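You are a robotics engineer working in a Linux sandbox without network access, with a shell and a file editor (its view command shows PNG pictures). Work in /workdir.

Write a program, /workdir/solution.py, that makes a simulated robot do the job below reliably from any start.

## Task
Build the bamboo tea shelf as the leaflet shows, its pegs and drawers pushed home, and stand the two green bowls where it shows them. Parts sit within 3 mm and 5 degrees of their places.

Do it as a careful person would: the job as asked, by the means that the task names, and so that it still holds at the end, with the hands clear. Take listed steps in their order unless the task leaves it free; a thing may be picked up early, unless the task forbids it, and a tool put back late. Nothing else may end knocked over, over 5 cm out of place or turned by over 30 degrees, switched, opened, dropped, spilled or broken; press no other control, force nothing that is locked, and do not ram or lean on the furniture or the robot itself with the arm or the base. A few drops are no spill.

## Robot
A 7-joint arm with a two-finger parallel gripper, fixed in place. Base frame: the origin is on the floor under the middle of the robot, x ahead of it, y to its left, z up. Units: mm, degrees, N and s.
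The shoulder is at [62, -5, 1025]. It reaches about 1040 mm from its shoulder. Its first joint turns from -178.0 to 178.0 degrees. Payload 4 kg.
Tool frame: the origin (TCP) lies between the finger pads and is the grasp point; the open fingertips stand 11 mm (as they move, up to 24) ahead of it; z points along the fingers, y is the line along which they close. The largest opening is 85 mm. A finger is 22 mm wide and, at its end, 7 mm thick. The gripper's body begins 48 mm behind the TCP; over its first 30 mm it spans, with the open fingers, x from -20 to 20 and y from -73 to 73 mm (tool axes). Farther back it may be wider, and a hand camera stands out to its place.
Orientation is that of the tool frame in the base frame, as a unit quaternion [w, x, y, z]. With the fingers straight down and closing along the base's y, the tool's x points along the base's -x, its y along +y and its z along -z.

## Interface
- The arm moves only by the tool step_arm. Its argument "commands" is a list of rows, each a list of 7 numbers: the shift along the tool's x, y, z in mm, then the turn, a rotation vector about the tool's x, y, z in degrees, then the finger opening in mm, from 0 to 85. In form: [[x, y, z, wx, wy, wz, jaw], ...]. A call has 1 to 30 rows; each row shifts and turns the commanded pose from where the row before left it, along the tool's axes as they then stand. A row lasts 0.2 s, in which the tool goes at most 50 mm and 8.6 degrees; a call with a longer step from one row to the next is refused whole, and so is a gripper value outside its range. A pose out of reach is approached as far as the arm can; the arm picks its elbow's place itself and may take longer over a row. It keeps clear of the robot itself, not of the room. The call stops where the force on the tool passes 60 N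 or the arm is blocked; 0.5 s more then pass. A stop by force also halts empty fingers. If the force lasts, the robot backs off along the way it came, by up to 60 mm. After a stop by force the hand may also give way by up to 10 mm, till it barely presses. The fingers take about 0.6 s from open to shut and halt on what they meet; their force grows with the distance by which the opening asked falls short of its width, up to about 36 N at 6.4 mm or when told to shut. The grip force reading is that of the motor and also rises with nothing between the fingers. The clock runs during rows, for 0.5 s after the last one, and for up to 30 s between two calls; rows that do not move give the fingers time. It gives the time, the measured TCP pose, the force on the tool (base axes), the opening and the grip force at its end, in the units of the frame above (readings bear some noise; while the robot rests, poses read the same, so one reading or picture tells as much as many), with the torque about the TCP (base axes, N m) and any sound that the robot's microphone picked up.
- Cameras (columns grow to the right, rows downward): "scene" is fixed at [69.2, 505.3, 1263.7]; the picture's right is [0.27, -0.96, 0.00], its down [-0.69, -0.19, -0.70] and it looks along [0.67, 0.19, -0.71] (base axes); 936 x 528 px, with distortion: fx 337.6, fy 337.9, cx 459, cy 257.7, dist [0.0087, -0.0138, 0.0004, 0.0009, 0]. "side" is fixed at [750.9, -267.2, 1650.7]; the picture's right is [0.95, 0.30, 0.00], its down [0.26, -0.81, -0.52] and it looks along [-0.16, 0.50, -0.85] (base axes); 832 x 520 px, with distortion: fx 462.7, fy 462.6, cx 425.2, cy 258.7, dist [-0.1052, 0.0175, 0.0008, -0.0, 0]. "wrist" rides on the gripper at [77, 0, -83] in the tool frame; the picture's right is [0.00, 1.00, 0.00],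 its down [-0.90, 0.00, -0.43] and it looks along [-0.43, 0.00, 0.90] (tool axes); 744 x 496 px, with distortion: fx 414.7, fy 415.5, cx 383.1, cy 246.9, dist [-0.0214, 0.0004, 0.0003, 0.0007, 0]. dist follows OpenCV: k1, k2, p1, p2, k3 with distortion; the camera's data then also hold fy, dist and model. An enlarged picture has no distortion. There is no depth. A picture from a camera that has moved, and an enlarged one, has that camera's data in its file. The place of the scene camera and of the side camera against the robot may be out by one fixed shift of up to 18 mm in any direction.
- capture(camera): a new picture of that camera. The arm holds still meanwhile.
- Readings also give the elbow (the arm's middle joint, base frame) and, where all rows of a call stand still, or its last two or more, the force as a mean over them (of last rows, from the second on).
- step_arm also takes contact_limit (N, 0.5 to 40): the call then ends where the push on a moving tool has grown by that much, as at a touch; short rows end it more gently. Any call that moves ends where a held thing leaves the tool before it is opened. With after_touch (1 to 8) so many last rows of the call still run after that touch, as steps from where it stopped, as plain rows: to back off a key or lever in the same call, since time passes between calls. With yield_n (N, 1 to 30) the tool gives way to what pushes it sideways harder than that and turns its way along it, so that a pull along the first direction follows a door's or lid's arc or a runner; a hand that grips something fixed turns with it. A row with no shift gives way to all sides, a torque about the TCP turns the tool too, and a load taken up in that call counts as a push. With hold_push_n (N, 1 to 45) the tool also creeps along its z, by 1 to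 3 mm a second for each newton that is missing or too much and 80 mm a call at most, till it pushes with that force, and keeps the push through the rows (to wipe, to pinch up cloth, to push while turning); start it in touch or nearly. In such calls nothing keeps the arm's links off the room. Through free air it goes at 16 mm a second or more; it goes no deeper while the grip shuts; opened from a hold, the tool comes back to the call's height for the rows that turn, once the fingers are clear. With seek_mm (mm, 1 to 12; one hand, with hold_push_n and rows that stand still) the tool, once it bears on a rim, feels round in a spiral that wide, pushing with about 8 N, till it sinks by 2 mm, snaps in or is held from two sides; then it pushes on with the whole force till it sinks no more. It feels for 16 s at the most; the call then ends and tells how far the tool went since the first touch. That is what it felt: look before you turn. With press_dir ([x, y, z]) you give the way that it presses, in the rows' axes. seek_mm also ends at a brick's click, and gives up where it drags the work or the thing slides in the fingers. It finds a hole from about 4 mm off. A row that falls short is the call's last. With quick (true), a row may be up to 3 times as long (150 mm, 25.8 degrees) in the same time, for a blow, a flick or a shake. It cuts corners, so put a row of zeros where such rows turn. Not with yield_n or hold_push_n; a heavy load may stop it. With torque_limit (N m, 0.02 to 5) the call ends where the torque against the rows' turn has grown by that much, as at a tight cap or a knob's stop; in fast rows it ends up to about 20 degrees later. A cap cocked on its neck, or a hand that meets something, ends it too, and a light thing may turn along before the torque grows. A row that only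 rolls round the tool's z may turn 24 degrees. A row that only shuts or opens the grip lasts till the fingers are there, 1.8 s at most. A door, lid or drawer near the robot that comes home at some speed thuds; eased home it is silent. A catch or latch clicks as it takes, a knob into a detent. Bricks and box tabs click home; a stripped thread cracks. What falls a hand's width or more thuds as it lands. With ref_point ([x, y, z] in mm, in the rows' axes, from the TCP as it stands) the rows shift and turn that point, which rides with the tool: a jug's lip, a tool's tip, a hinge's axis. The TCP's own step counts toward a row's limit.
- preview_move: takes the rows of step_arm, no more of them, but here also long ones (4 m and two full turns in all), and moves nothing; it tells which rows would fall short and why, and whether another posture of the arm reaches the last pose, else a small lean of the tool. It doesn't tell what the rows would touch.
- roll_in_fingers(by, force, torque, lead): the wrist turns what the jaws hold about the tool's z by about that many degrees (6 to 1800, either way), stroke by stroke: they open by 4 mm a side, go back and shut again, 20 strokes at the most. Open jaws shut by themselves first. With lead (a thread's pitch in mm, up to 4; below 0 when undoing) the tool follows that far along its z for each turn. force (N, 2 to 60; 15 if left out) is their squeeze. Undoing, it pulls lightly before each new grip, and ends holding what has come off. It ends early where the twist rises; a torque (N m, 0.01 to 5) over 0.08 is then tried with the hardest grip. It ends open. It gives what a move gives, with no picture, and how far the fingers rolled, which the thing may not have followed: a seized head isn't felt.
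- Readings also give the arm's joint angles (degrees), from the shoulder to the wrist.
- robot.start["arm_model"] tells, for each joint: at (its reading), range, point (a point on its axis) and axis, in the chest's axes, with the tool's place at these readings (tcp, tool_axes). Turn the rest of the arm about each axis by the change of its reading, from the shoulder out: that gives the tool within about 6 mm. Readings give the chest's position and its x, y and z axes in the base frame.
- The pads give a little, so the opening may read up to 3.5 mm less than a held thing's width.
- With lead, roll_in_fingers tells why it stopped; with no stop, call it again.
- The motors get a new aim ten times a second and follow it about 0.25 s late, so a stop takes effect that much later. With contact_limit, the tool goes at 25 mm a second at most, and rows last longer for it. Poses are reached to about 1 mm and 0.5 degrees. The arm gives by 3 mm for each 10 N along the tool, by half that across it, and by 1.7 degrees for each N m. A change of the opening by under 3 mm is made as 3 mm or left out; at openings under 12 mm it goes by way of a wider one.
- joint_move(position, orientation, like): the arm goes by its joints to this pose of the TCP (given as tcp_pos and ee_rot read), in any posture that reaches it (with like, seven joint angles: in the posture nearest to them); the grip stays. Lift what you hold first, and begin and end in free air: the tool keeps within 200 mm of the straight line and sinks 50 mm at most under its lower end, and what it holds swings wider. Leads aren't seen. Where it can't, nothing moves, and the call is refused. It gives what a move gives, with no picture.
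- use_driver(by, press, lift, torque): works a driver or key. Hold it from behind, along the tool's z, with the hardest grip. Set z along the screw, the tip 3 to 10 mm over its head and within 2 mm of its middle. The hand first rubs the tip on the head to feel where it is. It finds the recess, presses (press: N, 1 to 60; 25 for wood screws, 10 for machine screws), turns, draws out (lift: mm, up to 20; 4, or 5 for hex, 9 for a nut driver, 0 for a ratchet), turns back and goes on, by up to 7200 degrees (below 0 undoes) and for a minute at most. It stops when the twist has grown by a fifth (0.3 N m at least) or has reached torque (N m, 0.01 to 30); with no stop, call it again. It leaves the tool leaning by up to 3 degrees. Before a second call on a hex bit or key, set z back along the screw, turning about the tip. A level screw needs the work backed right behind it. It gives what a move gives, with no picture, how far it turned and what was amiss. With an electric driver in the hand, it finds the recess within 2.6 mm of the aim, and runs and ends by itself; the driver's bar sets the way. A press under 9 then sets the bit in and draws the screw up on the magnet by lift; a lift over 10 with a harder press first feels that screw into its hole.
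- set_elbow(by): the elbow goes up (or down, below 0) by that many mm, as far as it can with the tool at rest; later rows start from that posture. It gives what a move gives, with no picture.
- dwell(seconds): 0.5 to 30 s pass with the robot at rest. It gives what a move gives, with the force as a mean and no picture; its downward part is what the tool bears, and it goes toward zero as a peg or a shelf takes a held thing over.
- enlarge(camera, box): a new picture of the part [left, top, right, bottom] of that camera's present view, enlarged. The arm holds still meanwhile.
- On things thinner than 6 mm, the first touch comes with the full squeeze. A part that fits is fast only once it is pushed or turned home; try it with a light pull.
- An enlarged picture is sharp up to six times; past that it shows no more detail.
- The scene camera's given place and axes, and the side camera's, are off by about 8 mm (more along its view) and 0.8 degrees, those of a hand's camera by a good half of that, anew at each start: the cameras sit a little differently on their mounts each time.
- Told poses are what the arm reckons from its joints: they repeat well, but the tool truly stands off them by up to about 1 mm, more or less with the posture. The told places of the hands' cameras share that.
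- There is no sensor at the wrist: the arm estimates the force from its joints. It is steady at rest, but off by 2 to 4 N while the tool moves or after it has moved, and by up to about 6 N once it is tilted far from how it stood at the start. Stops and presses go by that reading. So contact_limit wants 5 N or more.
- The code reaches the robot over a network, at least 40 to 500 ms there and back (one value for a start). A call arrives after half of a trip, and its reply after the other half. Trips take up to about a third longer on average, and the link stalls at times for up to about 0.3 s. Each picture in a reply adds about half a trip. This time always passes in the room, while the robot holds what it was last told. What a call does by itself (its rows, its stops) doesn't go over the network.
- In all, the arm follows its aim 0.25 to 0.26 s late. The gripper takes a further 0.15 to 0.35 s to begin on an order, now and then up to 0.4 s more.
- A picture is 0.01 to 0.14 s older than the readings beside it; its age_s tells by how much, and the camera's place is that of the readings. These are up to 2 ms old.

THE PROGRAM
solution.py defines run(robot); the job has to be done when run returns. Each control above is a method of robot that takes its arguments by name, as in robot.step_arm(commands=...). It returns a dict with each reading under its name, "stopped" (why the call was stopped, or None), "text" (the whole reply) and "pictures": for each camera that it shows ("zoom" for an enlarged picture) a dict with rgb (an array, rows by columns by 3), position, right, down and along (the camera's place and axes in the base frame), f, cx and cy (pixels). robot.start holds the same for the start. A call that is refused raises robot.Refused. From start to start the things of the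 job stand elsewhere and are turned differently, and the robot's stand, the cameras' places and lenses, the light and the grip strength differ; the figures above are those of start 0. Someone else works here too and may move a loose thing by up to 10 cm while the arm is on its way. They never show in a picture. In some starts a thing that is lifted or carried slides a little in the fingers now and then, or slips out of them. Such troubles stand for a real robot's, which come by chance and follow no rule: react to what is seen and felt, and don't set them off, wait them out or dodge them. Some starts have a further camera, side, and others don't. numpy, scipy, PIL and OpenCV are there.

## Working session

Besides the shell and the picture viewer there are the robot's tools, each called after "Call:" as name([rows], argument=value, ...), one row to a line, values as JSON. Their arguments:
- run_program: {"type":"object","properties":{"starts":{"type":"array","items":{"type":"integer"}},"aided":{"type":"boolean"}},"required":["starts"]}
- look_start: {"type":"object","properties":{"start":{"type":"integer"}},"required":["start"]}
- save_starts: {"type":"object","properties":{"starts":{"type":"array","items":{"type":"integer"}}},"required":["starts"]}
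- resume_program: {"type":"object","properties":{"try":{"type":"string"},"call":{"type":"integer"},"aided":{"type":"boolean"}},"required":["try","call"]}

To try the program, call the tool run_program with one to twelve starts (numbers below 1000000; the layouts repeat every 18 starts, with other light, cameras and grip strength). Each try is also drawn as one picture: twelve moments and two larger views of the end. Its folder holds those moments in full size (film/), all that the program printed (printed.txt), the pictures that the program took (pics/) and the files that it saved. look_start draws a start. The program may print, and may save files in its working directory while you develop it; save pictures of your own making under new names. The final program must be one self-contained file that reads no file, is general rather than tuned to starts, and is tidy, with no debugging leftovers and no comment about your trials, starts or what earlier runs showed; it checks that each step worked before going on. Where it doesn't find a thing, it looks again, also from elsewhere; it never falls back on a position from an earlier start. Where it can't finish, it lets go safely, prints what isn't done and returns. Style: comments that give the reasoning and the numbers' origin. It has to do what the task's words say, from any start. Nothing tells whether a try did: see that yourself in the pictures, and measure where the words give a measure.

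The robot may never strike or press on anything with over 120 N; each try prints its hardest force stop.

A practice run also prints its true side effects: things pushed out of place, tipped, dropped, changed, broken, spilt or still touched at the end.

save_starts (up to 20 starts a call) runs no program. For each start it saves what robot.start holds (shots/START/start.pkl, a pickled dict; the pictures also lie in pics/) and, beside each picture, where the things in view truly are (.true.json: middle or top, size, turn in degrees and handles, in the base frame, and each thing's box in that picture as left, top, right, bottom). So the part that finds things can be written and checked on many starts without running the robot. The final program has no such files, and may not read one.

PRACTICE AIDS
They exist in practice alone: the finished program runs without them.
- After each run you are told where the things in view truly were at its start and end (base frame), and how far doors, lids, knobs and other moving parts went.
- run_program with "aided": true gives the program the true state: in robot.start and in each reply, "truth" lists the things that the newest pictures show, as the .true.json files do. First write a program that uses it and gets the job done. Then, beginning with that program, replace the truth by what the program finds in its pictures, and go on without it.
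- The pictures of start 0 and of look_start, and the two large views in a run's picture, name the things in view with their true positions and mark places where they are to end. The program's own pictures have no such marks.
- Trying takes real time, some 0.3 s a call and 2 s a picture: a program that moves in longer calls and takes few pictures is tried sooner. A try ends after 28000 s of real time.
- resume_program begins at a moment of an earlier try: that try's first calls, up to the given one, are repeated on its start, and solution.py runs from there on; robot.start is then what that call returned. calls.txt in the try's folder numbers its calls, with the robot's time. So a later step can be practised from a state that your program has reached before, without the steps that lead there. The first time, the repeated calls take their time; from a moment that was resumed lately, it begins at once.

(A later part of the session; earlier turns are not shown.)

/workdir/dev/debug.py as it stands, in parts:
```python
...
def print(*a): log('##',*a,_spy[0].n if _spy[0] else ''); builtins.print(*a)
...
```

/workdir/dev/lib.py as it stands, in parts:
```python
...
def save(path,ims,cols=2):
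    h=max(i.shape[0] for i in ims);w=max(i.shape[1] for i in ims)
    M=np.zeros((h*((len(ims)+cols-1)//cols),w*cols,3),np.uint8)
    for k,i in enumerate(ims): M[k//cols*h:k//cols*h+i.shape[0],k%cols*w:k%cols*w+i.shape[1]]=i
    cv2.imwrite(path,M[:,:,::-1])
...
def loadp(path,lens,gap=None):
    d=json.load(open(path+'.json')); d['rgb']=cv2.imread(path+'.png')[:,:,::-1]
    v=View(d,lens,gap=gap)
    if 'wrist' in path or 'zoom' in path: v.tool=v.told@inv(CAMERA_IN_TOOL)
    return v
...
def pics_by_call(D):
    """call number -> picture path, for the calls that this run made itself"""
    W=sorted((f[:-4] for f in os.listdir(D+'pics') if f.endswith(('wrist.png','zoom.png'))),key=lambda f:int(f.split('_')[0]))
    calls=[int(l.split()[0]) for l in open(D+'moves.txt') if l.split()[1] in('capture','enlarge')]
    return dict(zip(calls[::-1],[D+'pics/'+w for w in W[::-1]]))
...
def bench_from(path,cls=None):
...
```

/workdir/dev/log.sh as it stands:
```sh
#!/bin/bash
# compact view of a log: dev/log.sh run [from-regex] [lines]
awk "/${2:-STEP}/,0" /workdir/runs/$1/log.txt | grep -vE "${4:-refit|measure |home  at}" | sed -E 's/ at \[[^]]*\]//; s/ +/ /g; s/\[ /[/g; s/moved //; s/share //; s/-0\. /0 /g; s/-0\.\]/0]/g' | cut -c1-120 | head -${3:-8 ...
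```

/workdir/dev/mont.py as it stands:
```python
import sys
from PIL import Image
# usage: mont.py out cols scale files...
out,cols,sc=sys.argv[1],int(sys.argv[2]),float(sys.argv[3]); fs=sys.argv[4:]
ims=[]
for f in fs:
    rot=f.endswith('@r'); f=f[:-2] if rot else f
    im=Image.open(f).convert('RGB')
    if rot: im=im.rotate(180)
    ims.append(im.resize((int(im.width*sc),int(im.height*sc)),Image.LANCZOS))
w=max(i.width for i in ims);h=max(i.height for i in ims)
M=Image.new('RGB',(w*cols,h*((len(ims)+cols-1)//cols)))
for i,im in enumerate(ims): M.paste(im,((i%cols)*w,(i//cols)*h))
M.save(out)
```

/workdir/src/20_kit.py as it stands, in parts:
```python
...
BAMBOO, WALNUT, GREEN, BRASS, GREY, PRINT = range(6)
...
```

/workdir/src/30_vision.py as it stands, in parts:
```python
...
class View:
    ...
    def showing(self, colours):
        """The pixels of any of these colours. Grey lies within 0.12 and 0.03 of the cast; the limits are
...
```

Call:
run_program(starts=[8,13,2])

```text
start 8: the program did not end by itself; ended at 68 s after 51 calls; force stops 0; side effects: none; picture: runs/019_start8/film.png
truly, at the start (base frame, mm): shelf plinth middle [516.0, 343.0, 745.0], turned -42.0 degrees; short upright middle [296.0, 536.0, 770.0], turned -45.0 degrees; short upright middle [328.0, 503.0, 770.0], turned -45.0 degrees; short upright middle [361.0, 471.0, 770.0], turned -45.0 degrees; tall upright middle [231.0, 601.0, 793.0], turned -45.0 degrees; tall upright middle [263.0, 568.0, 793.0], turned -45.0 degrees; long shelf board middle [679.0, 128.0, 751.0], turned 53.0 degrees; short shelf board middle [722.0, 39.0, 751.0], turned 53.0 degrees; locking peg middle [211.0, 477.0, 746.0], turned 138.0 degrees; small tea drawer middle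 [764.0, -51.0, 759.0], turned 61.0 degrees; locking peg middle [383.0, 321.0, 738.0], turned -73.0 degrees; small tea drawer middle [897.0, 103.0, 759.0], turned 26.0 degrees; celadon tea bowl middle [440.0, 739.0, 746.0], turned 58.0 degrees; celadon tea bowl middle [473.0, 667.0, 746.0], turned 125.0 degrees
truly, at the end (base frame, mm): shelf plinth middle [516.0, 343.0, 745.0], turned -42.0 degrees; short upright middle [296.0, 536.0, 770.0], turned -45.0 degrees; short upright middle [328.0, 503.0, 770.0], turned -45.0 degrees; short upright middle [361.0, 471.0, 770.0], turned -45.0 degrees; tall upright middle [231.0, 601.0, 793.0], turned -45.0 degrees; tall upright middle [263.0, 568.0, 793.0], turned -45.0 degrees; long shelf board middle [679.0, 128.0, 751.0], turned 53.0 degrees; short shelf board middle [722.0, 39.0, 751.0], turned 53.0 degrees; locking peg middle [211.0, 477.0, 746.0], turned 138.0 degrees; small tea drawer middle [764.0, -51.0, 759.0], turned 61.0 degrees; locking peg middle [383.0, 321.0, 738.0], turned -73.0 degrees; small tea drawer middle [897.0, 103.0, 759.0], turned 26.0 degrees; celadon tea bowl middle [440.0, 739.0, 746.0], turned 58.0 degrees; celadon tea bowl middle [473.0, 667.0, 746.0], turned 125.0 degrees; first shelf parts board middle [289.0, 529.0, 739.0], turned -45.0 degrees; shelf leaflet middle [743.0, 533.0, 863.0], turned -55.0 degrees

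start 13: the program ran to its end; ended at 1271 s after 813 calls; force stops 0; side effects: none; picture: runs/019_start13/film.png
truly, at the start (base frame, mm): shelf plinth middle [462.0, -223.0, 745.0], turned -76.0 degrees; short upright middle [438.0, 70.0, 770.0], turned -90.0 degrees; short upright middle [438.0, 24.0, 770.0], turned -90.0 degrees; short upright middle [438.0, -22.0, 770.0], turned -90.0 degrees; tall upright middle [438.0, 162.0, 793.0], turned -90.0 degrees; tall upright middle [438.0, 116.0, 793.0], turned -90.0 degrees; long shelf board middle [384.0, -457.0, 751.0], turned 6.0 degrees; short shelf board middle [348.0, -549.0, 751.0], turned 6.0 degrees; locking peg middle [291.0, 123.0, 746.0], turned -132.0 degrees; small tea drawer middle [338.0, -691.0, 759.0], turned 43.0 degrees; locking peg middle [293.0, -119.0, 738.0], turned 109.0 degrees; small tea drawer middle [559.0, -663.0, 758.0], turned 53.0 degrees; celadon tea bowl middle [702.0, 88.0, 746.0], turned 142.0 degrees; celadon tea bowl middle [583.0, 32.0, 751.0], turned 101.0 degrees; first shelf parts board middle [428.0, 70.0, 739.0], turned -90.0 degrees
truly, at the end (base frame, mm): shelf plinth middle [463.0, -223.0, 745.0], turned -76.0 degrees; short upright middle [501.0, -332.0, 772.0], turned -75.0 degrees; short upright middle [473.0, -220.0, 772.0], turned -76.0 degrees; short upright middle [444.0, -109.0, 772.0], turned -76.0 degrees; tall upright middle [480.0, -249.0, 849.0], turned -75.0 degrees; tall upright middle [451.0, -133.0, 849.0], turned -76.0 degrees; long shelf board middle [473.0, -220.0, 799.0], turned -76.0 degrees; short shelf board middle [466.0, -191.0, 879.0], turned -76.0 degrees; locking peg middle [479.0, -246.0, 892.0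], turned 105.0 degrees; small tea drawer middle [450.0, -167.0, 771.0], turned -76.0 degrees; locking peg middle [451.0, -136.0, 892.0], turned -75.0 degrees; small tea drawer middle [478.0, -278.0, 771.0], turned -76.0 degrees; celadon tea bowl middle [494.0, -307.0, 820.0], turned -85.0 degrees; celadon tea bowl middle [466.0, -190.0, 900.0], turned -50.0 degrees; shelf leaflet middle [730.0, -267.0, 863.0], turned -97.0 degrees
Trouble: the fingers met something on the way to the tall upright.
Trouble: the tall upright, or something next to it, is not where it was.
Trouble: the part left the fingers.
The short board has slipped out of the fingers.
Trouble: the bowl does not show in the fingers as it should.
Trouble: the bowl does not show in the fingers as it should.
The tea shelf is built and the bowls stand on it.

start 2: the program ran to its end; ended at 1295 s after 772 calls; force stops 0; side effects: none; picture: runs/019_start2/film.png
truly, at the start (base frame, mm): shelf plinth middle [467.0, -209.0, 745.0], turned -100.0 degrees; short upright middle [438.0, 120.0, 770.0], turned -90.0 degrees; short upright middle [438.0, 74.0, 770.0], turned -90.0 degrees; short upright middle [438.0, 28.0, 770.0], turned -90.0 degrees; tall upright middle [438.0, 212.0, 793.0], turned -90.0 degrees; tall upright middle [438.0, 166.0, 793.0], turned -90.0 degrees; long shelf board middle [432.0, -416.0, 751.0], turned -1.0 degrees; short shelf board middle [385.0, -503.0, 751.0], turned -1.0 degrees; locking peg middle [324.0, 129.0, 746.0], turned -5.0 degrees; small tea drawer middle [293.0, -633.0, 759.0], turned -115.0 degrees; locking peg middle [293.0, 10.0, 746.0], turned 102.0 degrees; small tea drawer middle [665.0, -563.0, 751.0], turned -139.0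 degrees; celadon tea bowl middle [665.0, 177.0, 746.0], turned -80.0 degrees; celadon tea bowl middle [595.0, -30.0, 746.0], turned 118.0 degrees; first shelf parts board middle [428.0, 120.0, 739.0], turned -90.0 degrees; shelf leaflet middle [759.0, -182.0, 863.0], turned -85.0 degrees
truly, at the end (base frame, mm): shelf plinth middle [473.0, -210.0, 745.0], turned -103.0 degrees; short upright middle [458.0, -324.0, 772.0], turned 78.0 degrees; short upright middle [509.0, -100.0, 772.0], turned -103.0 degrees; short upright middle [483.0, -212.0, 772.0], turned 77.0 degrees; tall upright middle [477.0, -241.0, 849.0], turned 77.0 degrees; tall upright middle [504.0, -124.0, 849.0], turned -103.0 degrees; long shelf board middle [483.0, -212.0, 799.0], turned -103.0 degrees; short shelf board middle [491.0, -183.0, 879.0], turned 77.0 degrees; locking peg middle [503.0, -126.0, 892.0], turned -103.0 degrees; small tea drawer middle [487.0, -154.0, 771.0], turned -102.0 degrees; locking peg middle [478.0, -238.0, 892.0], turned 77.0 degrees; small tea drawer middle [462.0, -265.0, 771.0], turned -103.0 degrees; celadon tea bowl middle [489.0, -181.0, 900.0], turned -150.0 degrees; celadon tea bowl middle [463.0, -297.0, 820.0], turned 100.0 degrees; shelf leaflet middle [759.0, -182.0, 863.0], turned -85.0 degrees
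Trouble: the shelf does not show where it stood.
Trouble: the fingers met something on the way to the drawer.
Trouble: the fingers met something on the way to the drawer.
Trouble: the bowl does not show in the fingers as it should.
Trouble: the bowl does not show in the fingers as it should.
The tea shelf is built and the bowls stand on it.
```

```bash
cd /workdir; cat runs/019_start8/printed.txt | tail; tail -3 runs/019_start8/log.txt | cut -c1-200; dmesg 2>/dev/null | tail -3; free -m; cat /sys/fs/cgroup/memory.events /sys/fs/cgroup/memory.peak 2>/dev/null; ls -la --time-style=full-iso runs/019_start*/log.txt runs/019_start*/solution.py | cut -c30-; for r in 13 2; do echo == $r; dev/log.sh 019_start$r survey 120 'fit[0-9]+ |way_left|STOP touch|MEASURE'; done
```

```text
   fit016 fitted drawing at [746.2 -96.7 721.3] moved [ 4.8 -4.9 -2.8 -1.7 -2.9  2.2] share 0.23 n 696 pic 9
   fit017 fitted drawing at [859.2  45.2 741.8] moved [-2.   0.1  2.7  2.3 -2.6  1.6] share 0.29 n 372 pic 27
   fit018 fitted drawing at [568.4  23.9 718.9] moved [ 0.3 -8.5 -5.2 -4.4  1.   2.8] share 0.26 n 1521 pic 9
               total        used        free      shared  buff/cache   available
Mem:            3984         309        3454          13         443        3675
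Swap:              0           0           0
00 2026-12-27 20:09:34.383952190 +0000 runs/019_start13/log.txt
67 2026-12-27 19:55:10.896184967 +0000 runs/019_start13/solution.py
92 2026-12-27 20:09:21.771951587 +0000 runs/019_start2/log.txt
67 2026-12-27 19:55:13.003544407 +0000 runs/019_start2/solution.py
46 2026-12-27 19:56:05.035913498 +0000 runs/019_start8/log.txt
67 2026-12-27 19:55:12.525137624 +0000 runs/019_start8/solution.py
== 13
survey 88 138 [0.72 2.99 0.56 0.25 -0.3 -0.19] ['leaflet', 'rack', 'mat']
STEP 0 short upright 88 t 138
 PICK short upright [439. -22. 769.] cost -0.3 grip [0 0. 39.] 56 [-1. 0. 0] lean 0 0 88
STEP 1 short upright 118 t 162
 PICK short upright [438. 24. 769.] cost -0.3 grip [0 0. 39.] 56 [-1. 0. 0] lean 0 0 118
STEP 2 short upright 148 t 189
 PICK short upright [438. 70. 770.] cost -0.3 grip [0 0. 39.] 56 [-1. 0. 0] lean 0 0 148
STEP 3 long board 182 t 219
 PICK long board [384. -457. 751.] cost 0.2 grip [0. 0. -10.] 56 [-1. 0. 0.] lean 0 0 182
STEP 4 tall upright 213 t 255
 PICK tall upright [438. 163. 776.] cost -0.3 grip [0 0. 65.] 56 [-1. 0. 0] lean 0 0 213
## Trouble: the fingers met something on the way to the tall upright. 222
INSPECT 224
 after inspect: done [0, 1, 2, 3] lost []
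STEP 4 tall upright 233 t 272
 PICK tall upright [439. 117. 793.] cost -0.3 grip [0 0. 65.] 56 [-1. 0. 0] lean 0 0 233
## Trouble: the tall upright, or something next to it, is not where it was. 239
INSPECT 240
 SEARCH 262 [('tall upright', (array([439., 163., 793.]), 0))]
 after inspect: done [0, 1, 2, 3] lost []
STEP 4 tall upright 262 t 298
 PICK tall upright [439. 116. 793.] cost -0.3 grip [0 0. 65.] 56 [-1. 0. 0] lean 0 0 262
STEP 5 tall upright 292 t 322
 PICK tall upright [438. 162. 793.] cost -0.3 grip [0 0. 65.] 56 [-1. 0. 0] lean 0 0 292
STEP 6 short board 322 t 347
 PICK short board [350. -549. 751.] cost -0.3 grip [0. 0. -6.] 56 [1. 0. 0.] lean 1 0 322
 [337] step_arm: ['heard: thud']
 [337] STOP stopped in row 10: the held thing left the tool; the commanded pose is now the measured one
## Trouble: the part left the fingers. 337
## The short board has slipped out of the fingers. 339
INSPECT 339
 SEARCH 360 [('short board', (array([391., -401., 741.]), 10))]
 after inspect: done [0, 1, 2, 3, 4, 5] lost []
STEP 6 short board 360 t 378
 PICK short board [391. -401. 741.] cost 0.8 grip [0 0. 20.] 56 [-1. 0. 0] lean 10 0 360
STEP 7 peg 391 t 411
 PICK peg [292. -118. 736.] cost 1.0 grip [-16. 0. 32.] 16 [1. 0 0.2] lean 9 10 391
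STEP 8 peg 453 t 473
 PICK peg [292. 123. 747.] cost 1.3 grip [-16. 0. 29.] 16 [1. 0 0.2] lean 10 10 453
STEP 9 drawer 517 t 545
 PICK drawer [339. -691. 758.] cost 4.8 grip [50. -6. 53.] 3.5 [0. -1. 0.2] lean 11 10 517
 PICK drawer [520. 135. 759.] cost 3.3 grip [0. -51. 38.] 14 [0 0.9 0.5] lean 30 30 537
STEP 10 drawer 587 t 642
 PICK drawer [560. -663. 757.] cost 4.0 grip [50. 1. 50.] 3.5 [0. -0.9 0.5] lean 25 30 587
 PICK drawer [323. -632. 757.] cost 0.3 grip [50. -9. 48.] 3.5 [0. 1. 0] lean 3 0 606
STEP 11 bowl 656 t 716
 PICK bowl [703. 89. 746.] cost -0.3 grip [0 0. 39.] 49.5 [-1. 0. 0] lean 2 0 656
## Trouble: the bowl does not show in the fingers as it should. 688
STEP 11 bowl 691 t 749
## Trouble: the bowl does not show in the fingers as it should. 707
STEP 11 bowl 710 t 766
PUT AWAY 710
 PICK bowl [703. 89. 746.] cost -0.3 grip [0 0. 39.] 49.5 [-1. 0. 0] lean 6 0 718
STEP 12 bowl 761 t 813
 PICK bowl [584. 32. 751.] cost -0.1 grip [-2. 0. 39.] 49.5 [1. 0 0.2] lean 16 10 761
INSPECT 802
 after inspect: done [0, 1, 2, 3, 4, 5, 6, 7, 8, 9, 10, 11, 12] lost []
## The tea shelf is built and the bowls stand on it. 813
== 2
survey 52 102 [2.46 -5.42 -10.21 -0.01 0.22 -0.02] ['leaflet', 'rack', 'mat']
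STEP 0 short upright 52 t 102
 PICK short upright [438. 76. 774.] cost -0.3 grip [0 0. 39.] 56 [-1. 0. 0] lean 0 0 52
STEP 1 short upright 83 t 134
 PICK short upright [437. 29. 771.] cost -0.3 grip [0 0. 39.] 56 [-1. 0. 0] lean 0 0 83
STEP 2 short upright 114 t 160
 PICK short upright [437. 120. 771.] cost -0.3 grip [0 0. 39.] 56 [-1. 0. 0] lean 0 0 114
STEP 3 long board 145 t 191
 PICK long board [432. -414. 753.] cost 0.3 grip [0. 0. -13.] 56 [1. 0. 0.] lean 0 0 145
STEP 4 tall upright 181 t 231
 PICK tall upright [437. 166. 795.] cost -0.3 grip [0 0. 65.] 56 [-1. 0. 0] lean 0 0 181
STEP 5 tall upright 212 t 260
 PICK tall upright [437. 213. 795.] cost -0.3 grip [0 0. 65.] 56 [-1. 0. 0] lean 0 0 212
STEP 6 short board 243 t 294
 PICK short board [385. -502. 752.] cost -0.3 grip [0. 0. -6.] 56 [1. 0. 0.] lean 0 0 243
STEP 7 peg 274 t 324
 PICK peg [323. 130. 747.] cost 1.1 grip [-8. 0. 29.] 16 [1. 0. -0.2] lean 8 10 274
STEP 8 peg 335 t 386
 PICK peg [292. 11. 747.] cost 1.5 grip [-19. 0. 28.] 16 [0.9 0 0.3] lean 20 20 335
STEP 9 drawer 395 t 448
 PICK drawer [292. -631. 759.] cost 3.9 grip [0. -42. 38.] 14 [0. -1. 0.] lean 1 0 395
## Trouble: the shelf does not show where it stood. 422
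STEP 9 drawer 425 t 497
## Trouble: the fingers met something on the way to the drawer. 465
INSPECT 468
 after inspect: done [0, 1, 2, 3, 4, 5, 6, 7] lost []
STEP 8 peg 478 t 558
STEP 9 drawer 502 t 583
## Trouble: the fingers met something on the way to the drawer. 514
INSPECT 517
 after inspect: done [0, 1, 2, 3, 4, 5, 6, 7, 8] lost []
STEP 9 drawer 526 t 608
STEP 10 drawer 548 t 632
 PICK drawer [665. -561. 752.] cost 2.6 grip [0. -48. 40.] 14 [0 0.9 0.3] lean 21 20 548
 PICK drawer [348. -579. 758.] cost 0.3 grip [50. -9. 48.] 3.5 [0. 1. 0] lean 3 0 567
STEP 11 bowl 616 t 703
 PICK bowl [665. 179. 746.] cost -0.3 grip [0 0. 39.] 49.5 [-1. 0. 0] lean 2 0 616
## Trouble: the bowl does not show in the fingers as it should. 647
STEP 11 bowl 650 t 736
## Trouble: the bowl does not show in the fingers as it should. 666
STEP 11 bowl 669 t 753
PUT AWAY 669
 PICK bowl [593. -29. 746.] cost -0.3 grip [0 0. 39.] 49.5 [-1. 0. 0] lean 2 0 677
STEP 12 bowl 718 t 795
 PICK bowl [665. 177. 747.] cost -0.3 grip [0 0. 39.] 49.5 [-1. 0. 0] lean 6 0 718
INSPECT 761
 after inspect: done [0, 1, 2, 3, 4, 5, 6, 7, 8, 9, 10, 11, 12] lost []
## The tea shelf is built and the bowls stand on it. 772
```

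View /workdir/runs/019_start2/film.png

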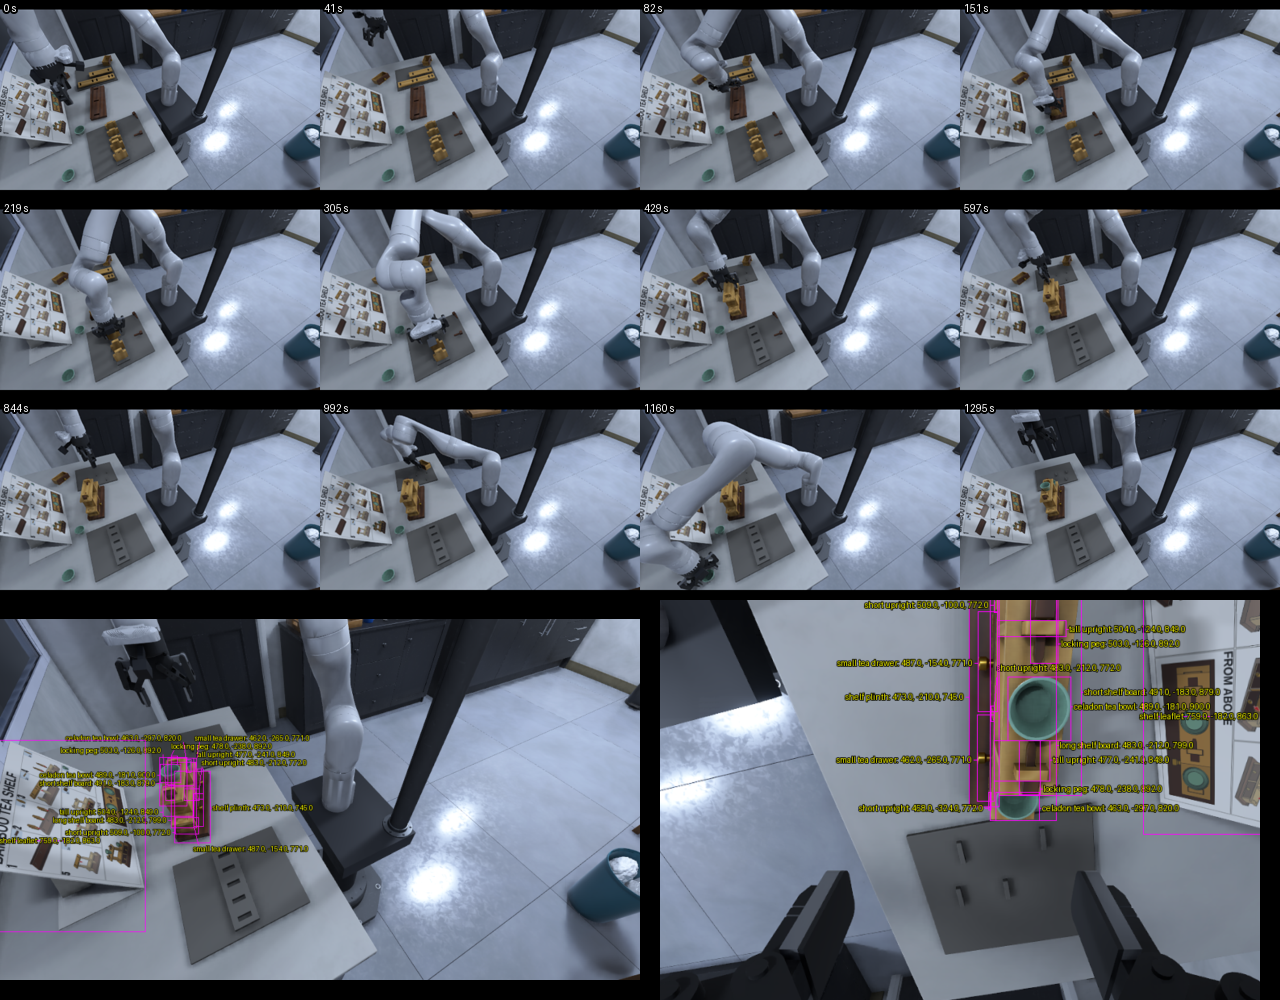

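```bash
cd /workdir && dev/log.sh 019_start2 'STEP 11' 52 'home  at|xxx' | cut -c1-100; grep -E "^6(3[0-9]|4[0-7]) step" runs/019_start2/moves.txt | sed -E 's/ q=\[[^]]*\]//; s/ M=\[[^]]*\]//; s/ j=.*\]//' | cut -c1-150
```

```text
STEP 11 bowl 616 t 703
 PICK bowl [665. 179. 746.] cost -0.3 grip [0 0. 39.] 49.5 [-1. 0. 0] lean 2 0 616
 fit510 refit bowl [1.4 -1. 0.7 -1.5 -0.2 -0.5] 0.80 n 236 pic 619
 fit511 refit bowl [0.1 -0.3 0.8 -0.4 0.2 0.4] 0.95 n 249 pic 624
 fit512 fit_held [1.2 0.6 0. -0.5 0.1 0.3] 0.92 n 119 pic 629
 fit513 fit_held [0 0 0.1 -0.1 0.2 0.9] 0.97 n 115 pic 635
 fit514 fit_shelf [-0.7 0.7 0.6 -0.2 0.1 -0.4] 0.82 n 390 pic 634
 fit515 fit_held [0. 0 0. 0.1 0.2 -0.4] 0.97 n 102 pic 639
 fit516 fit_held [0. 0 0. 0 -0.4 0.3] 0.91 n 32 pic 643
 fit517 fit_shelf [0.6 0.6 -0.3 -0.2 0 -0.1] 0.82 n 466 pic 642
 [645] STOP touch
 fit519 fit_held [0. 0. 0. 0. 0. 0] 0.00 n 0 pic 647
 fit520 fit_held [0. 0. 0. 0. 0. 0] 0.00 n 0 pic 647
 fit521 fit_held [0. 0. 0. 0. 0. 0] 0.00 n 0 pic 647
## Trouble: the bowl does not show in the fingers as it should. 647
 fit522 fit_held [0.4 -0.1 -0.4 0. 0.7 0.3] 0.97 n 108 pic 650
 fit523 fit_held [0.4 -0.1 -0.4 -0.1 15.7 0.4] 0.98 n 108 pic 650
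 fit524 fit_held [0.4 -0.1 -0.4 0.1 -14.3 0.3] 0.98 n 109 pic 650
 fit525 fit_held [0.4 -0.1 -0.4 -0.1 30.7 0.4] 0.96 n 108 pic 650
 fit526 fit_held [0.4 -0.1 -0.4 0.2 -29.3 0.3] 0.98 n 110 pic 650
 fit527 fit_held [-4.5 -0.2 5. 2. -22.7 1.7] 0.55 n 82 pic 650
 fit528 fit_held [0.8 -0.1 -7.5 1.5 0.5 -1.7] 0.53 n 41 pic 650
 fit529 fit_held [-2.3 -0.3 2.1 1.6 -11.3 1.1] 0.52 n 93 pic 650
 fit530 fit_held [-0.1 -0.2 3.6 -0.8 21.7 1.1] 0.65 n 46 pic 650
 fit531 fit_held [-2.2 -0.4 2. 1.4 3.6 1. ] 0.52 n 94 pic 650
 fit532 fit_held [-0.1 -0.1 3.7 -0.6 6.9 1.3] 0.65 n 46 pic 650
 fit533 fit_held [-2.5 -0.2 2.3 0.4 18.8 1.8] 0.54 n 93 pic 650
 fit534 fit_held [1.2 0.4 5.6 0.1 0.2 0.9] 0.61 n 54 pic 650
STEP 11 bowl 650 t 736
 fit535 fit_held [0. 0.1 -0.1 -0.2 0.1 0.2] 0.90 n 114 pic 654
 fit536 fit_shelf [-0.3 -0.5 0.8 -0.2 0. 0.1] 0.81 n 411 pic 653
 fit537 fit_held [0. 0. 0 0.1 0.1 -0.4] 0.94 n 97 pic 658
 fit538 fit_held [0. 0 0.1 0.1 -0.9 0. ] 0.86 n 28 pic 662
 fit539 fit_shelf [0.5 0.5 0. -0.2 -0.1 0 ] 0.81 n 479 pic 661
 [664] STOP touch
 fit541 fit_held [0. 0. 0. 0 0. 0.] 0.00 n 0 pic 666
 fit542 fit_held [0. 0. 0. 0 0. 0.] 0.00 n 0 pic 666
 fit543 fit_held [0. 0. 0. 0 0. 0.] 0.00 n 0 pic 666
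## Trouble: the bowl does not show in the fingers as it should. 666
 fit544 fit_held [-0.1 -0.1 0.1 0 0.5 -0.1] 0.98 n 109 pic 669
 fit545 fit_held [-0.1 -0.1 0.1 0. 15.5 -0.1] 0.98 n 109 pic 669
 fit546 fit_held [0 -0.1 0. 0 -14.5 -0.2] 0.98 n 109 pic 669
 fit547 fit_held [0.8 0.1 0.3 1.2 26.4 0.4] 0.82 n 91 pic 669
 fit548 fit_held [0. 0.3 -1.1 1. -25.3 -0.6] 0.76 n 114 pic 669
 fit549 fit_held [-5. -0.4 4.9 1.7 -22.2 1. ] 0.57 n 82 pic 669
 fit550 fit_held [1.2 -0.1 -7.2 1.5 0.8 -1.7] 0.47 n 41 pic 669
 fit551 fit_held [-1.8 -0.1 0.8 0.3 -11.6 0.7] 0.49 n 102 pic 669
 fit552 fit_held [0.5 -0.2 3.9 -0.3 22.3 0.4] 0.68 n 47 pic 669
 fit553 fit_held [-2.3 -0.5 1.3 0.7 3.4 1.3] 0.52 n 98 pic 669
 fit554 fit_held [0.7 -0.2 4. -0.1 7.9 0.4] 0.65 n 48 pic 669
 fit555 fit_held [-2.4 -0.5 1.3 0.3 18.4 1.8] 0.53 n 98 pic 669
 fit556 fit_held [-0.1 0. 5.3 0 -5.8 2.2] 0.60 n 50 pic 669
630 step_arm rows=4 {} t=1107.0 p=[663.6, 177.3, 785.8] F=[-1.4, -1.1, -1.0] gap=49.5 gf=45.1 
631 step_arm rows=3 {} t=1108.2 p=[663.7, 177.1, 821.3] F=[-1.7, -1.5, -1.1] gap=49.5 gf=44.5 
633 step_arm rows=29 {} t=1115.2 p=[403.9, -284.2, 933.9] F=[0.1, -0.9, 1.1] gap=49.5 gf=44.8 
637 step_arm rows=3 {} t=1117.3 p=[463.4, -296.9, 888.3] F=[-0.8, -0.8, 1.6] gap=49.5 gf=44.8 
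640 step_arm rows=8 {'contact_limit': 7} t=1120.1 p=[462.5, -297.7, 858.6] F=[-0.4, 0.2, 2.9] gap=49.5 gf=44.7 
641 step_arm rows=1 {} t=1120.9 p=[462.6, -297.7, 858.6] F=[-0.5, 0.2, 2.9] gap=49.5 gf=44.9 
644 step_arm rows=3 {} t=1122.9 p=[462.3, -297.5, 848.9] F=[-0.5, -1.2, 2.9] gap=49.5 gf=44.9 
645 step_arm rows=4 {'contact_limit': 6} t=1124.7 p=[462.4, -297.5, 845.4] F=[-0.8, -1.3, 3.7] gap=49.5 gf=44.9 STOP
```

```bash
cd /workdir && dev/log.sh 019_start2 'STEP 9' 100 'home  at|refit|fit[0-9]+ way_left|register' | cut -c1-100 | head -64; grep -E "^(41[0-9]|42[0-2]|46[0-7]) step" runs/019_start2/moves.txt | sed -E 's/ q=\[[^]]*\]//; s/ M=\[[^]]*\]//; s/ j=.*\]//' | cut -c1-150
```

```text
STEP 9 drawer 395 t 448
 PICK drawer [292. -631. 759.] cost 3.9 grip [0. -42. 38.] 14 [0. -1. 0.] lean 1 0 395
 fit304 fit_held [-1.5 -0.2 0 0.4 0. -0.2] 0.81 n 52 pic 406
 fit305 fit_held [0. 0.1 -0.7 -0.7 -0.3 0.3] 0.89 n 60 pic 411
 fit306 fit_shelf [1.4 4.6 -0.4 0. 0. -2.4] 0.75 n 150 pic 411
 fit307 fit_held [0. -0.1 0 0.2 0.1 0.1] 0.82 n 61 pic 414
 fit308 fit_held [1.2 0 -1. -0.1 -0.7 -0.1] 0.93 n 62 pic 414
 fit309 fit_held [0 0.1 0.5 -0.7 -3.2 -0.5] 0.83 n 61 pic 416
 fit310 fit_held [-0.3 0 -0.2 0.3 -2.9 -0.9] 0.79 n 62 pic 416
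 fit311 fit_shelf [-0.1 0.2 -0.3 0. 0. -0.2] 0.74 n 149 pic 416
 fit313 fit_held [0 0.1 0 -0.4 -0.7 -2.3] 0.75 n 63 pic 419
 fit314 fit_held [-0.1 0.4 0.6 -0.1 -1.2 -2. ] 0.74 n 62 pic 419
 fit315 fit_shelf [-2.3 3. -0.9 0. 0. 0.1] 0.56 n 89 pic 419
 way_left [0.4 -55.1 0.6 0.6 0.2 2.2] F [-3.8 -1.2 3.4]
 fit317 fit_held [0. -0.3 0.6 -0.6 -0.5 0 ] 0.75 n 61 pic 422
 fit318 fit_held [0. -0.2 0.6 -0.6 -0.6 0 ] 0.76 n 63 pic 422
 fit319 fit_held [0 0 0.7 -0.3 -0.6 0.2] 0.72 n 61 pic 422
 fit320 fit_shelf [2.7 0 -0.4 0. 0. -0.8] 0.41 n 66 pic 422
## Trouble: the shelf does not show where it stood. 422
 fit321 fit_held [0 -0.1 0 -0.2 0.1 -0.1] 0.81 n 63 pic 425
 fit322 fit_held [0 -0.1 0 -0.3 15.1 -0.1] 0.80 n 63 pic 425
 fit323 fit_held [-0.1 -0.1 0 -0.2 -14.9 0 ] 0.84 n 63 pic 425
 fit324 fit_held [2.1 -0.3 4.2 -1.3 15.7 0.2] 0.46 n 72 pic 425
 fit325 fit_held [-3.2 0.6 1.6 0.2 3.6 -0.1] 0.34 n 91 pic 425
 fit326 fit_held [-8.8 -0.2 12.2 0.4 -0.6 -0.9] 0.53 n 46 pic 425
 fit327 fit_held [-0.8 -0.1 10.6 -1.3 -14.4 -0.5] 0.22 n 106 pic 425
 fit328 fit_held [-5.8 0. 3.9 -0.1 -3.9 -0.6] 0.34 n 61 pic 425
 fit329 fit_held [-5.1 0.1 4.7 -2.5 6.9 1.3] 0.06 n 183 pic 425
 fit330 fit_held [0.8 0.4 -7.3 0.8 3.4 0.3] 0.24 n 134 pic 425
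 fit331 fit_held [-1.2 -0.2 4.8 -1.3 -6.1 0.8] 0.06 n 196 pic 425
 fit332 fit_held [-13.6 0.2 -12.6 3.5 -18.4 3.5] 0.35 n 286 pic 425
 fit333 fit_held [-2.9 0 3.2 -0.7 5.8 0.1] 0.03 n 228 pic 425
STEP 9 drawer 425 t 497
 fit334 fit_held [0. 0.2 0.1 0.3 0 0.2] 0.79 n 61 pic 428
 fit335 fit_held [0. 0 0 0 0. 0] 0.80 n 63 pic 428
 fit336 fit_shelf [2.2 0.7 -0.5 0. 0. -1.1] 0.69 n 70 pic 428
 fit337 fit_held [0. -0.1 -0.2 0. 0.3 0.1] 0.78 n 62 pic 431
 fit338 fit_held [0.3 -0.1 -0.5 -0.1 0.2 0. ] 0.75 n 63 pic 431
 fit339 fit_held [0. -0.1 0.2 -0.2 -0.3 -0.1] 0.77 n 64 pic 433
 fit340 fit_held [0 0 0.2 -0.1 -0.2 0 ] 0.77 n 64 pic 433
 fit341 fit_shelf [0.1 0.3 -0.5 0. 0. -0.1] 0.70 n 70 pic 433
 fit343 fit_held [0. 0.2 -0.6 -0.7 -0.5 0.5] 0.79 n 62 pic 436
 fit344 fit_held [0.1 0.2 -0.6 -0.6 -0.5 0.5] 0.77 n 62 pic 436
 fit345 fit_shelf [-1.4 -1.3 0.4 0. 0 0.7] 0.61 n 101 pic 436
 way_left [0.6 -47.2 1.2 0.9 0.7 -1.2] F [-2.2 -1.4 0.7]
 fit347 fit_held [0. 0. 0.1 -0.3 0 -0.1] 0.73 n 62 pic 438
 fit348 fit_held [0.3 0.1 -0.2 -0.2 -0.1 0. ] 0.74 n 61 pic 438
 fit349 fit_held [0.3 0 -0.3 -0.3 -0.1 -0.1] 0.72 n 62 pic 438
 fit350 fit_shelf [-0.4 0.1 -0.1 0. 0 0.1] 0.64 n 118 pic 438
 way_left [0.9 -39.5 0.5 0.3 0.6 -0.7] F [-2.3 1.1 2.9]
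 MEASURE drawer [0.7 -37.8 -1.8 0.1 0. -0.9]
 MEASURE drawer [-1. -2.1 0.4 -2.5 2. 1. ]
 [465] STOP touch
## Trouble: the fingers met something on the way to the drawer. 465
INSPECT 468
 MEASURE peg [-0.6 0.2 0.4 1. 0 -0.6]
 MEASURE peg [-2.7 -0.1 -0.5 -1.8 -0.9 0 ]
 after inspect: done [0, 1, 2, 3, 4, 5, 6, 7] lost []
STEP 8 peg 478 t 558
 MEASURE peg [-2.5 0.3 -0.8 0.8 0.4 -0.5]
 MEASURE peg [0.4 0.4 -0.2 0.5 0.2 0.2]
STEP 9 drawer 502 t 583
 MEASURE drawer [-0.2 -2.1 -0.2 -2.6 1.7 0.9]
 [514] STOP touch
410 step_arm rows=25 {} t=664.8 p=[320.5, -123.8, 862.4] F=[-0.4, -1.2, 3.0] gap=14.8 gf=44.7 
413 step_arm rows=4 {} t=666.9 p=[387.1, -132.4, 816.9] F=[-0.3, -2.8, 0.8] gap=14.8 gf=44.7 
415 step_arm rows=7 {'contact_limit': 7} t=669.3 p=[389.0, -133.3, 788.5] F=[-2.8, -0.9, 3.2] gap=14.8 gf=45.1 
417 step_arm rows=3 {'contact_limit': 6} t=671.1 p=[385.8, -135.6, 787.2] F=[-1.4, -1.6, 1.8] gap=14.8 gf=44.4 
418 step_arm rows=19 {'contact_limit': 8} t=675.5 p=[400.9, -135.4, 786.5] F=[-3.8, -1.2, 3.4] gap=14.8 gf=45.1 
420 step_arm rows=5 {} t=677.6 p=[390.6, -131.8, 786.9] F=[1.5, -2.4, 0.3] gap=14.8 gf=44.9 
421 step_arm rows=2 {} t=678.6 p=[390.6, -131.9, 788.8] F=[0.8, -1.8, 0.0] gap=14.8 gf=44.3 
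460 step_arm rows=30 {} t=752.2 p=[403.7, -117.5, 902.7] F=[-1.0, -2.6, 3.1] gap=84.6 gf=0.0 
461 step_arm rows=15 {} t=756.0 p=[408.4, -90.0, 903.4] F=[-1.6, -2.9, 1.8] gap=84.6 gf=0.0 
464 step_arm rows=4 {} t=760.4 p=[426.1, -139.1, 837.3] F=[0.2, -0.9, 2.3] gap=0.0 gf=36.5 
465 step_arm rows=11 {'contact_limit': 7} t=762.3 p=[426.3, -140.0, 816.8] F=[-0.3, -0.5, 2.6] gap=0.0 gf=36.1 STOP
466 step_arm rows=3 {} t=763.6 p=[426.2, -139.8, 816.8] F=[-0.2, -0.6, 2.5] gap=0.0 gf=36.2 
467 step_arm rows=10 {} t=766.2 p=[400.9, -133.9, 841.3] F=[-0.2, -0.3, 0.5] gap=0.0 gf=36.1 
```

```bash
cd /workdir && F=runs/019_start2/fits; python3 dev/mont.py /tmp/m.png 2 0.9 $F/306.jpg $F/311.jpg $F/315.jpg $F/345.jpg; grep -E "^(46[4-5]|51[3-4]|53[0-9]) step" runs/019_start2/moves.txt | cut -c1-170
```

```text
464 step_arm rows=4 {} t=760.4 p=[426.1, -139.1, 837.3] q=[0.068, 0.782, 0.617, 0.054] F=[0.2, -0.9, 2.3] M=[0.02, 0.02, -0.28] gap=0.0 gf=36.5 j=[-44.5, 27.6, -29.7, 123
465 step_arm rows=11 {'contact_limit': 7} t=762.3 p=[426.3, -140.0, 816.8] q=[0.07, 0.782, 0.617, 0.055] F=[-0.3, -0.5, 2.6] M=[0.09, 0.11, -0.09] gap=0.0 gf=36.1 j=[-41.
513 step_arm rows=15 {} t=882.7 p=[426.6, -139.3, 835.9] q=[0.052, -0.62, 0.78, -0.067] F=[0.1, -0.9, 2.0] M=[0.22, 0.01, -0.18] gap=0.0 gf=35.2 j=[-2.9, 25.5, 25.2, 124.
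514 step_arm rows=10 {'contact_limit': 7} t=884.4 p=[426.4, -138.3, 821.7] q=[0.055, -0.62, 0.779, -0.07] F=[-2.3, -1.4, 2.5] M=[0.32, -0.43, -0.08] gap=0.0 gf=35.7 j=[-5
532 step_arm rows=30 {} t=922.1 p=[401.0, -115.7, 896.8] q=[-0.008, 0.986, 0.168, -0.009] F=[-1.4, -0.6, 1.1] M=[0.12, -0.22, -0.09] gap=85.0 gf=0.0 j=[-3.6, 19.6, 20.1, 
533 step_arm rows=15 {} t=925.7 p=[410.0, -89.2, 901.3] q=[0.001, 0.783, 0.623, -0.002] F=[-1.1, -1.0, 3.2] M=[0.26, -0.23, 0.04] gap=85.0 gf=0.2 j=[-10.1, 18.0, 5.4, 114
536 step_arm rows=30 {} t=934.5 p=[422.7, -112.5, 916.1] q=[0.078, -0.674, 0.73, -0.082] F=[0.0, 0.8, 1.3] M=[-0.06, 0.08, -0.1] gap=0.0 gf=24.2 j=[14.6, 13.7, 42.2, 123.
537 step_arm rows=19 {} t=939.2 p=[423.2, -138.4, 839.6] q=[0.173, 0.112, 0.978, -0.019] F=[0.6, -0.6, 1.8] M=[0.16, 0.16, -0.07] gap=0.0 gf=24.0 j=[2.6, 23.5, 34.2, 135.
538 step_arm rows=10 {'contact_limit': 7} t=941.9 p=[423.1, -137.7, 790.4] q=[0.173, 0.112, 0.978, -0.019] F=[-1.0, -0.8, 2.9] M=[0.23, -0.05, 0.05] gap=0.0 gf=24.4 j=[0.
539 step_arm rows=7 {'contact_limit': 10} t=943.9 p=[433.5, -140.3, 790.5] q=[0.172, 0.112, 0.978, -0.02] F=[-0.9, 0.1, 1.8] M=[0.11, -0.04, -0.18] gap=0.0 gf=23.7 j=[-0.
```

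View /tmp/m.png

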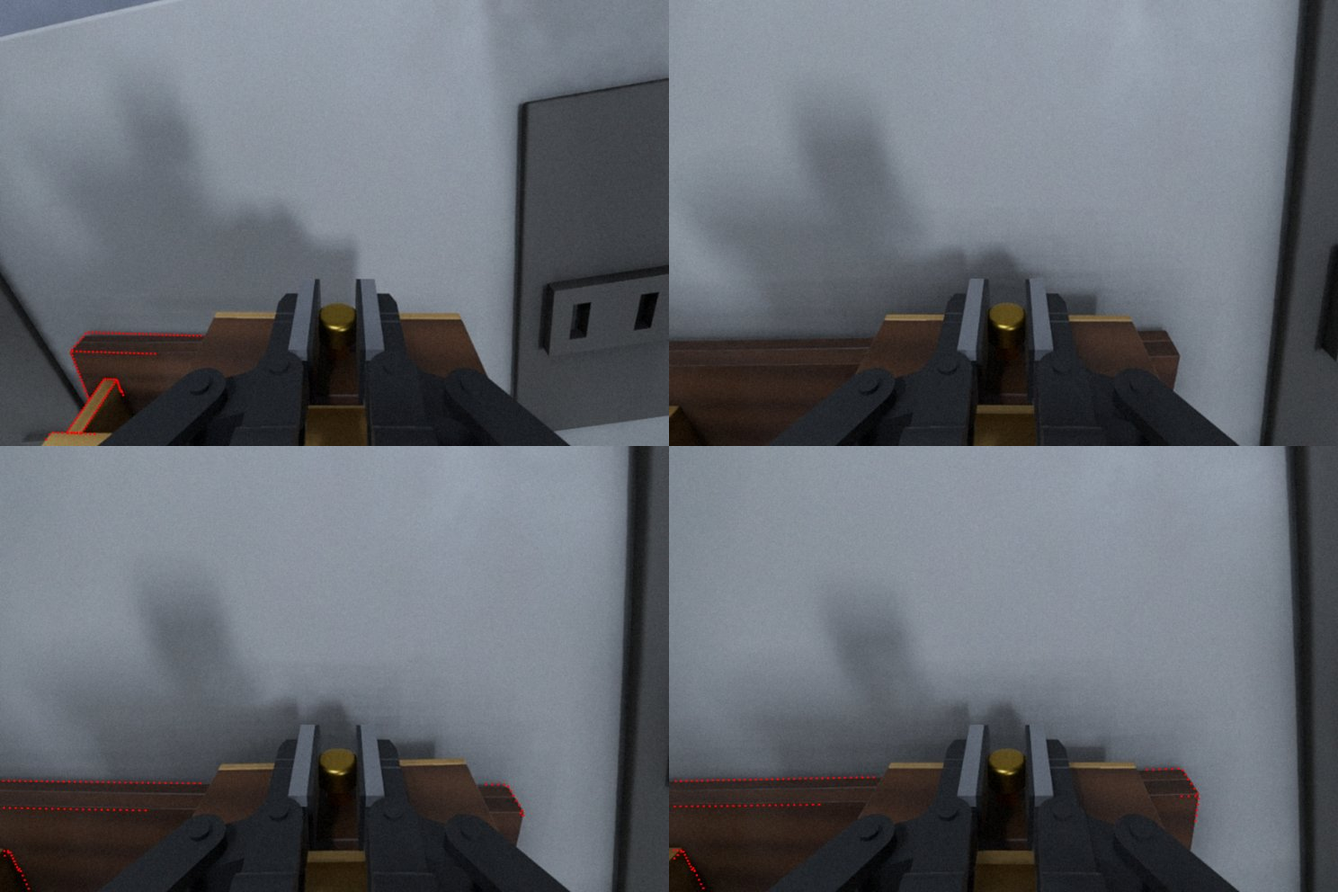

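```bash
cd /workdir && sed -n '1,/^survey/p' runs/019_start13/log.txt | grep -vE "_find_mats" | awk '$(NF-4)>0.42 || /SEARCH|_fit_plinth/' | sed -E 's/ +/ /g; s/moved \[[^]]*\]//' | cut -c1-110 | awk '{k=$3 $5 $6 $7; if(k!=p) print; p=k}' | head -70
```

```text
 fit001 _find_plinth plinth at [ 463.1 -222.6 729.8]  share 0.92 n 708 pic 13
 fit002 _find_plinth plinth at [ 433.1 -215.3 731.8]  share 0.54 n 635 pic 13
 fit004 _find_plinth plinth at [ 463.1 -222.6 729.8]  share 0.92 n 708 pic 13
 fit006 _find_plinth plinth at [ 438.6 -231.2 714.2]  share 0.51 n 734 pic 13
 fit007 _find_plinth plinth at [ 436.4 -220.8 726.7]  share 0.57 n 809 pic 13
 fit008 _find_plinth plinth at [ 462.9 -223.1 723.8]  share 0.92 n 703 pic 13
 fit013 _fit_plinth plinth at [ 462.9 -223. 731.1]  share 0.88 n 1730 pic 25
 fit014 fitted drawing at [ 633.9 -256.2 734.8]  share 0.99 n 1535 pic 37
 fit016 fitted drawing at [ 285.5 -515.2 727.2]  share 0.46 n 902 pic 31
 fit019 _fit_plinth plinth at [ 462.8 -222.9 730. ]  share 0.90 n 1849 pic 52
 fit020 fitted drawing at [ 633.7 -255.7 732.7]  share 0.99 n 1534 pic 37
 fit021 fitted drawing at [ 284.3 -515. 726.8]  share 0.47 n 911 pic 31
 fit025 fitted long_board at [ 384. -456.8 747.3]  share 0.76 n 1051 pic 34
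 fit031 fitted short_board at [ 348.5 -548.7 747.8]  share 0.85 n 683 pic 28
 fit038 fitted tall_upright at [438.1 161.5 732.7]  share 0.81 n 142 pic 16
 fit041 fitted tall_upright at [438. 161.5 731.9]  share 0.83 n 144 pic 16
 fit047 fitted drawer at [ 333.7 -684.9 737. ]  share 0.75 n 1402 pic 37
 fit048 fitted drawer at [ 550.4 -657.6 736.9]  share 0.78 n 996 pic 34
 fit049 fitted drawer at [ 551.3 -658.3 737. ]  share 0.63 n 1128 pic 34
 fit053 fitted drawer at [ 333.7 -684.9 737. ]  share 0.75 n 1402 pic 37
 fit059 fitted short_upright at [439.1 23.4 748.4]  share 0.74 n 338 pic 25
 fit060 fitted short_upright at [438.1 69.1 746.9]  share 0.74 n 259 pic 25
 fit061 fitted short_upright at [445. 111.9 732.5]  share 0.44 n 258 pic 25
 fit062 fitted short_upright at [ 572.7 -658.8 752.8]  share 0.43 n 369 pic 34
 fit063 fitted short_upright at [ 559. -687.2 729.3]  share 0.48 n 123 pic 34
 fit064 fitted short_upright at [439. 23.3 748.3]  share 0.75 n 339 pic 25
 fit065 fitted short_upright at [438.1 69.1 746.9]  share 0.74 n 259 pic 25
 fit066 fitted short_upright at [445. 111.9 732.5]  share 0.44 n 258 pic 25
 fit067 fitted short_upright at [ 572.7 -658.8 752.8]  share 0.43 n 369 pic 34
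 fit068 fitted short_upright at [ 559. -687.2 729.3]  share 0.48 n 123 pic 34
 fit070 fitted short_upright at [438.1 69.1 747.1]  share 0.75 n 260 pic 25
 fit071 fitted short_upright at [445. 111.9 732.5]  share 0.44 n 258 pic 25
 fit072 fitted short_upright at [ 572.7 -658.8 752.8]  share 0.43 n 369 pic 34
 fit073 fitted short_upright at [ 559. -687.2 729.3]  share 0.48 n 123 pic 34
 fit076 fitted short_upright at [ 559. -689.8 725.3]  share 0.48 n 110 pic 34
 fit077 fitted bowl at [707.5 89.5 728.1]  share 0.59 n 153 pic 16
 fit078 fitted bowl at [589.4 32.8 736.7]  share 0.45 n 122 pic 25
 fit079 fitted bowl at [582.2 32.8 730.6]  share 0.47 n 114 pic 25
 fit080 fitted bowl at [703.1 89.4 732.8]  share 0.51 n 157 pic 16
 fit081 fitted bowl at [707.2 90.1 727.7]  share 0.57 n 154 pic 16
 fit082 fitted bowl at [589.4 32.8 736.7]  share 0.45 n 122 pic 25
 fit083 fitted bowl at [582.2 32.8 730.6]  share 0.47 n 114 pic 25
 fit084 fitted bowl at [575.6 32.5 735.5]  share 0.61 n 156 pic 25
 fit085 fitted peg at [ 295.8 -127.5 729.4]  share 0.95 n 306 pic 19
 fit087 fitted peg at [ 295.9 -118.3 733. ]  share 0.45 n 387 pic 19
 fit090 refit long_board at [ 383.9 -456.8 746.4]  share 0.79 n 1053 pic 73
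 fit091 refit short_board at [ 348.4 -548.8 746.7]  share 0.85 n 672 pic 67
 fit092 refit tall_upright at [441.3 161.9 733.6]  share 0.79 n 150 pic 55
 fit093 refit drawer at [ 550.4 -658. 736.2]  share 0.79 n 993 pic 73
 fit094 refit drawer at [ 333.7 -685.1 735.9]  share 0.77 n 1426 pic 76
 fit095 refit short_upright at [438.7 23.6 747.6]  share 0.76 n 349 pic 64
 fit096 refit short_upright at [438.6 69.9 748.1]  share 0.78 n 297 pic 64
 fit097 refit bowl at [708. 89.3 727.5]  share 0.63 n 155 pic 55
 fit098 refit bowl at [576.4 32.3 734.6]  share 0.65 n 158 pic 64
 fit099 refit peg at [ 295.7 -127.4 729.3]  share 0.93 n 306 pic 58
 fit100 fitted tall_upright at [463.2 102.3 737.3]  share 0.48 n 281 pic 64
 fit103 fitted tall_upright at [449.6 114.3 739.3]  share 0.43 n 253 pic 64
 fit105 fitted tall_upright at [463.2 102.3 737.3]  share 0.51 n 284 pic 64
 fit106 refit tall_upright at [439.2 163.6 730.4]  share 0.50 n 467 pic 88
 fit107 refit short_upright at [438.9 23.7 747.2]  share 0.83 n 399 pic 79
 fit108 refit short_upright at [439.3 70.1 748.2]  share 0.84 n 479 pic 79
 fit109 refit bowl at [703.6 89.5 730.3]  share 0.88 n 154 pic 79
 fit110 refit bowl at [577.2 32.1 735.9]  share 0.83 n 281 pic 82
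 fit111 fitted tall_upright at [438.8 116.1 748.3]  share 0.86 n 815 pic 88
 fit117 fitted short_upright at [439. -22.2 747.1]  share 0.84 n 425 pic 79
 fit121 fitted peg at [297.2 129. 737.7]  share 0.77 n 405 pic 88
 fit122 fitted peg at [296.6 128.4 750.3]  share 0.54 n 460 pic 88
 fit123 fitted peg at [302.4 124.1 746.2]  share 0.52 n 395 pic 88
 fit126 fitted peg at [296.5 128.5 749.8]  share 0.58 n 458 pic 88
 SEARCH 88 [('tall upright', (array([439., 116., 794.]), 0)), ('short upright', (array([439., -22., 769.]), 0)
```

```bash
cd /workdir && cat > /tmp/t2.py <<'EOF'
exec(open('/workdir/dev/lib.py').read())
D='/workdir/runs/019_start13/'; P=pics_by_call(D); B=bench_from(D+'state0.pkl'); print(sorted(P)[:20], B.arm.lens.cast)
views=[loadp(P[c],B.arm.lens,85) for c in (16,19,22,25)]
save('/tmp/m.png',[np.where((v.showing([BAMBOO]))[...,None],v.rgb//2+np.uint8([120,0,0]),v.rgb) for v in views])
EOF
python3 /tmp/t2.py
```

```text
[4, 7, 10, 13, 16, 19, 22, 25, 28, 31, 34, 37, 40, 43, 46, 49, 52, 55, 58, 61] [-0.14  0.  ]
```

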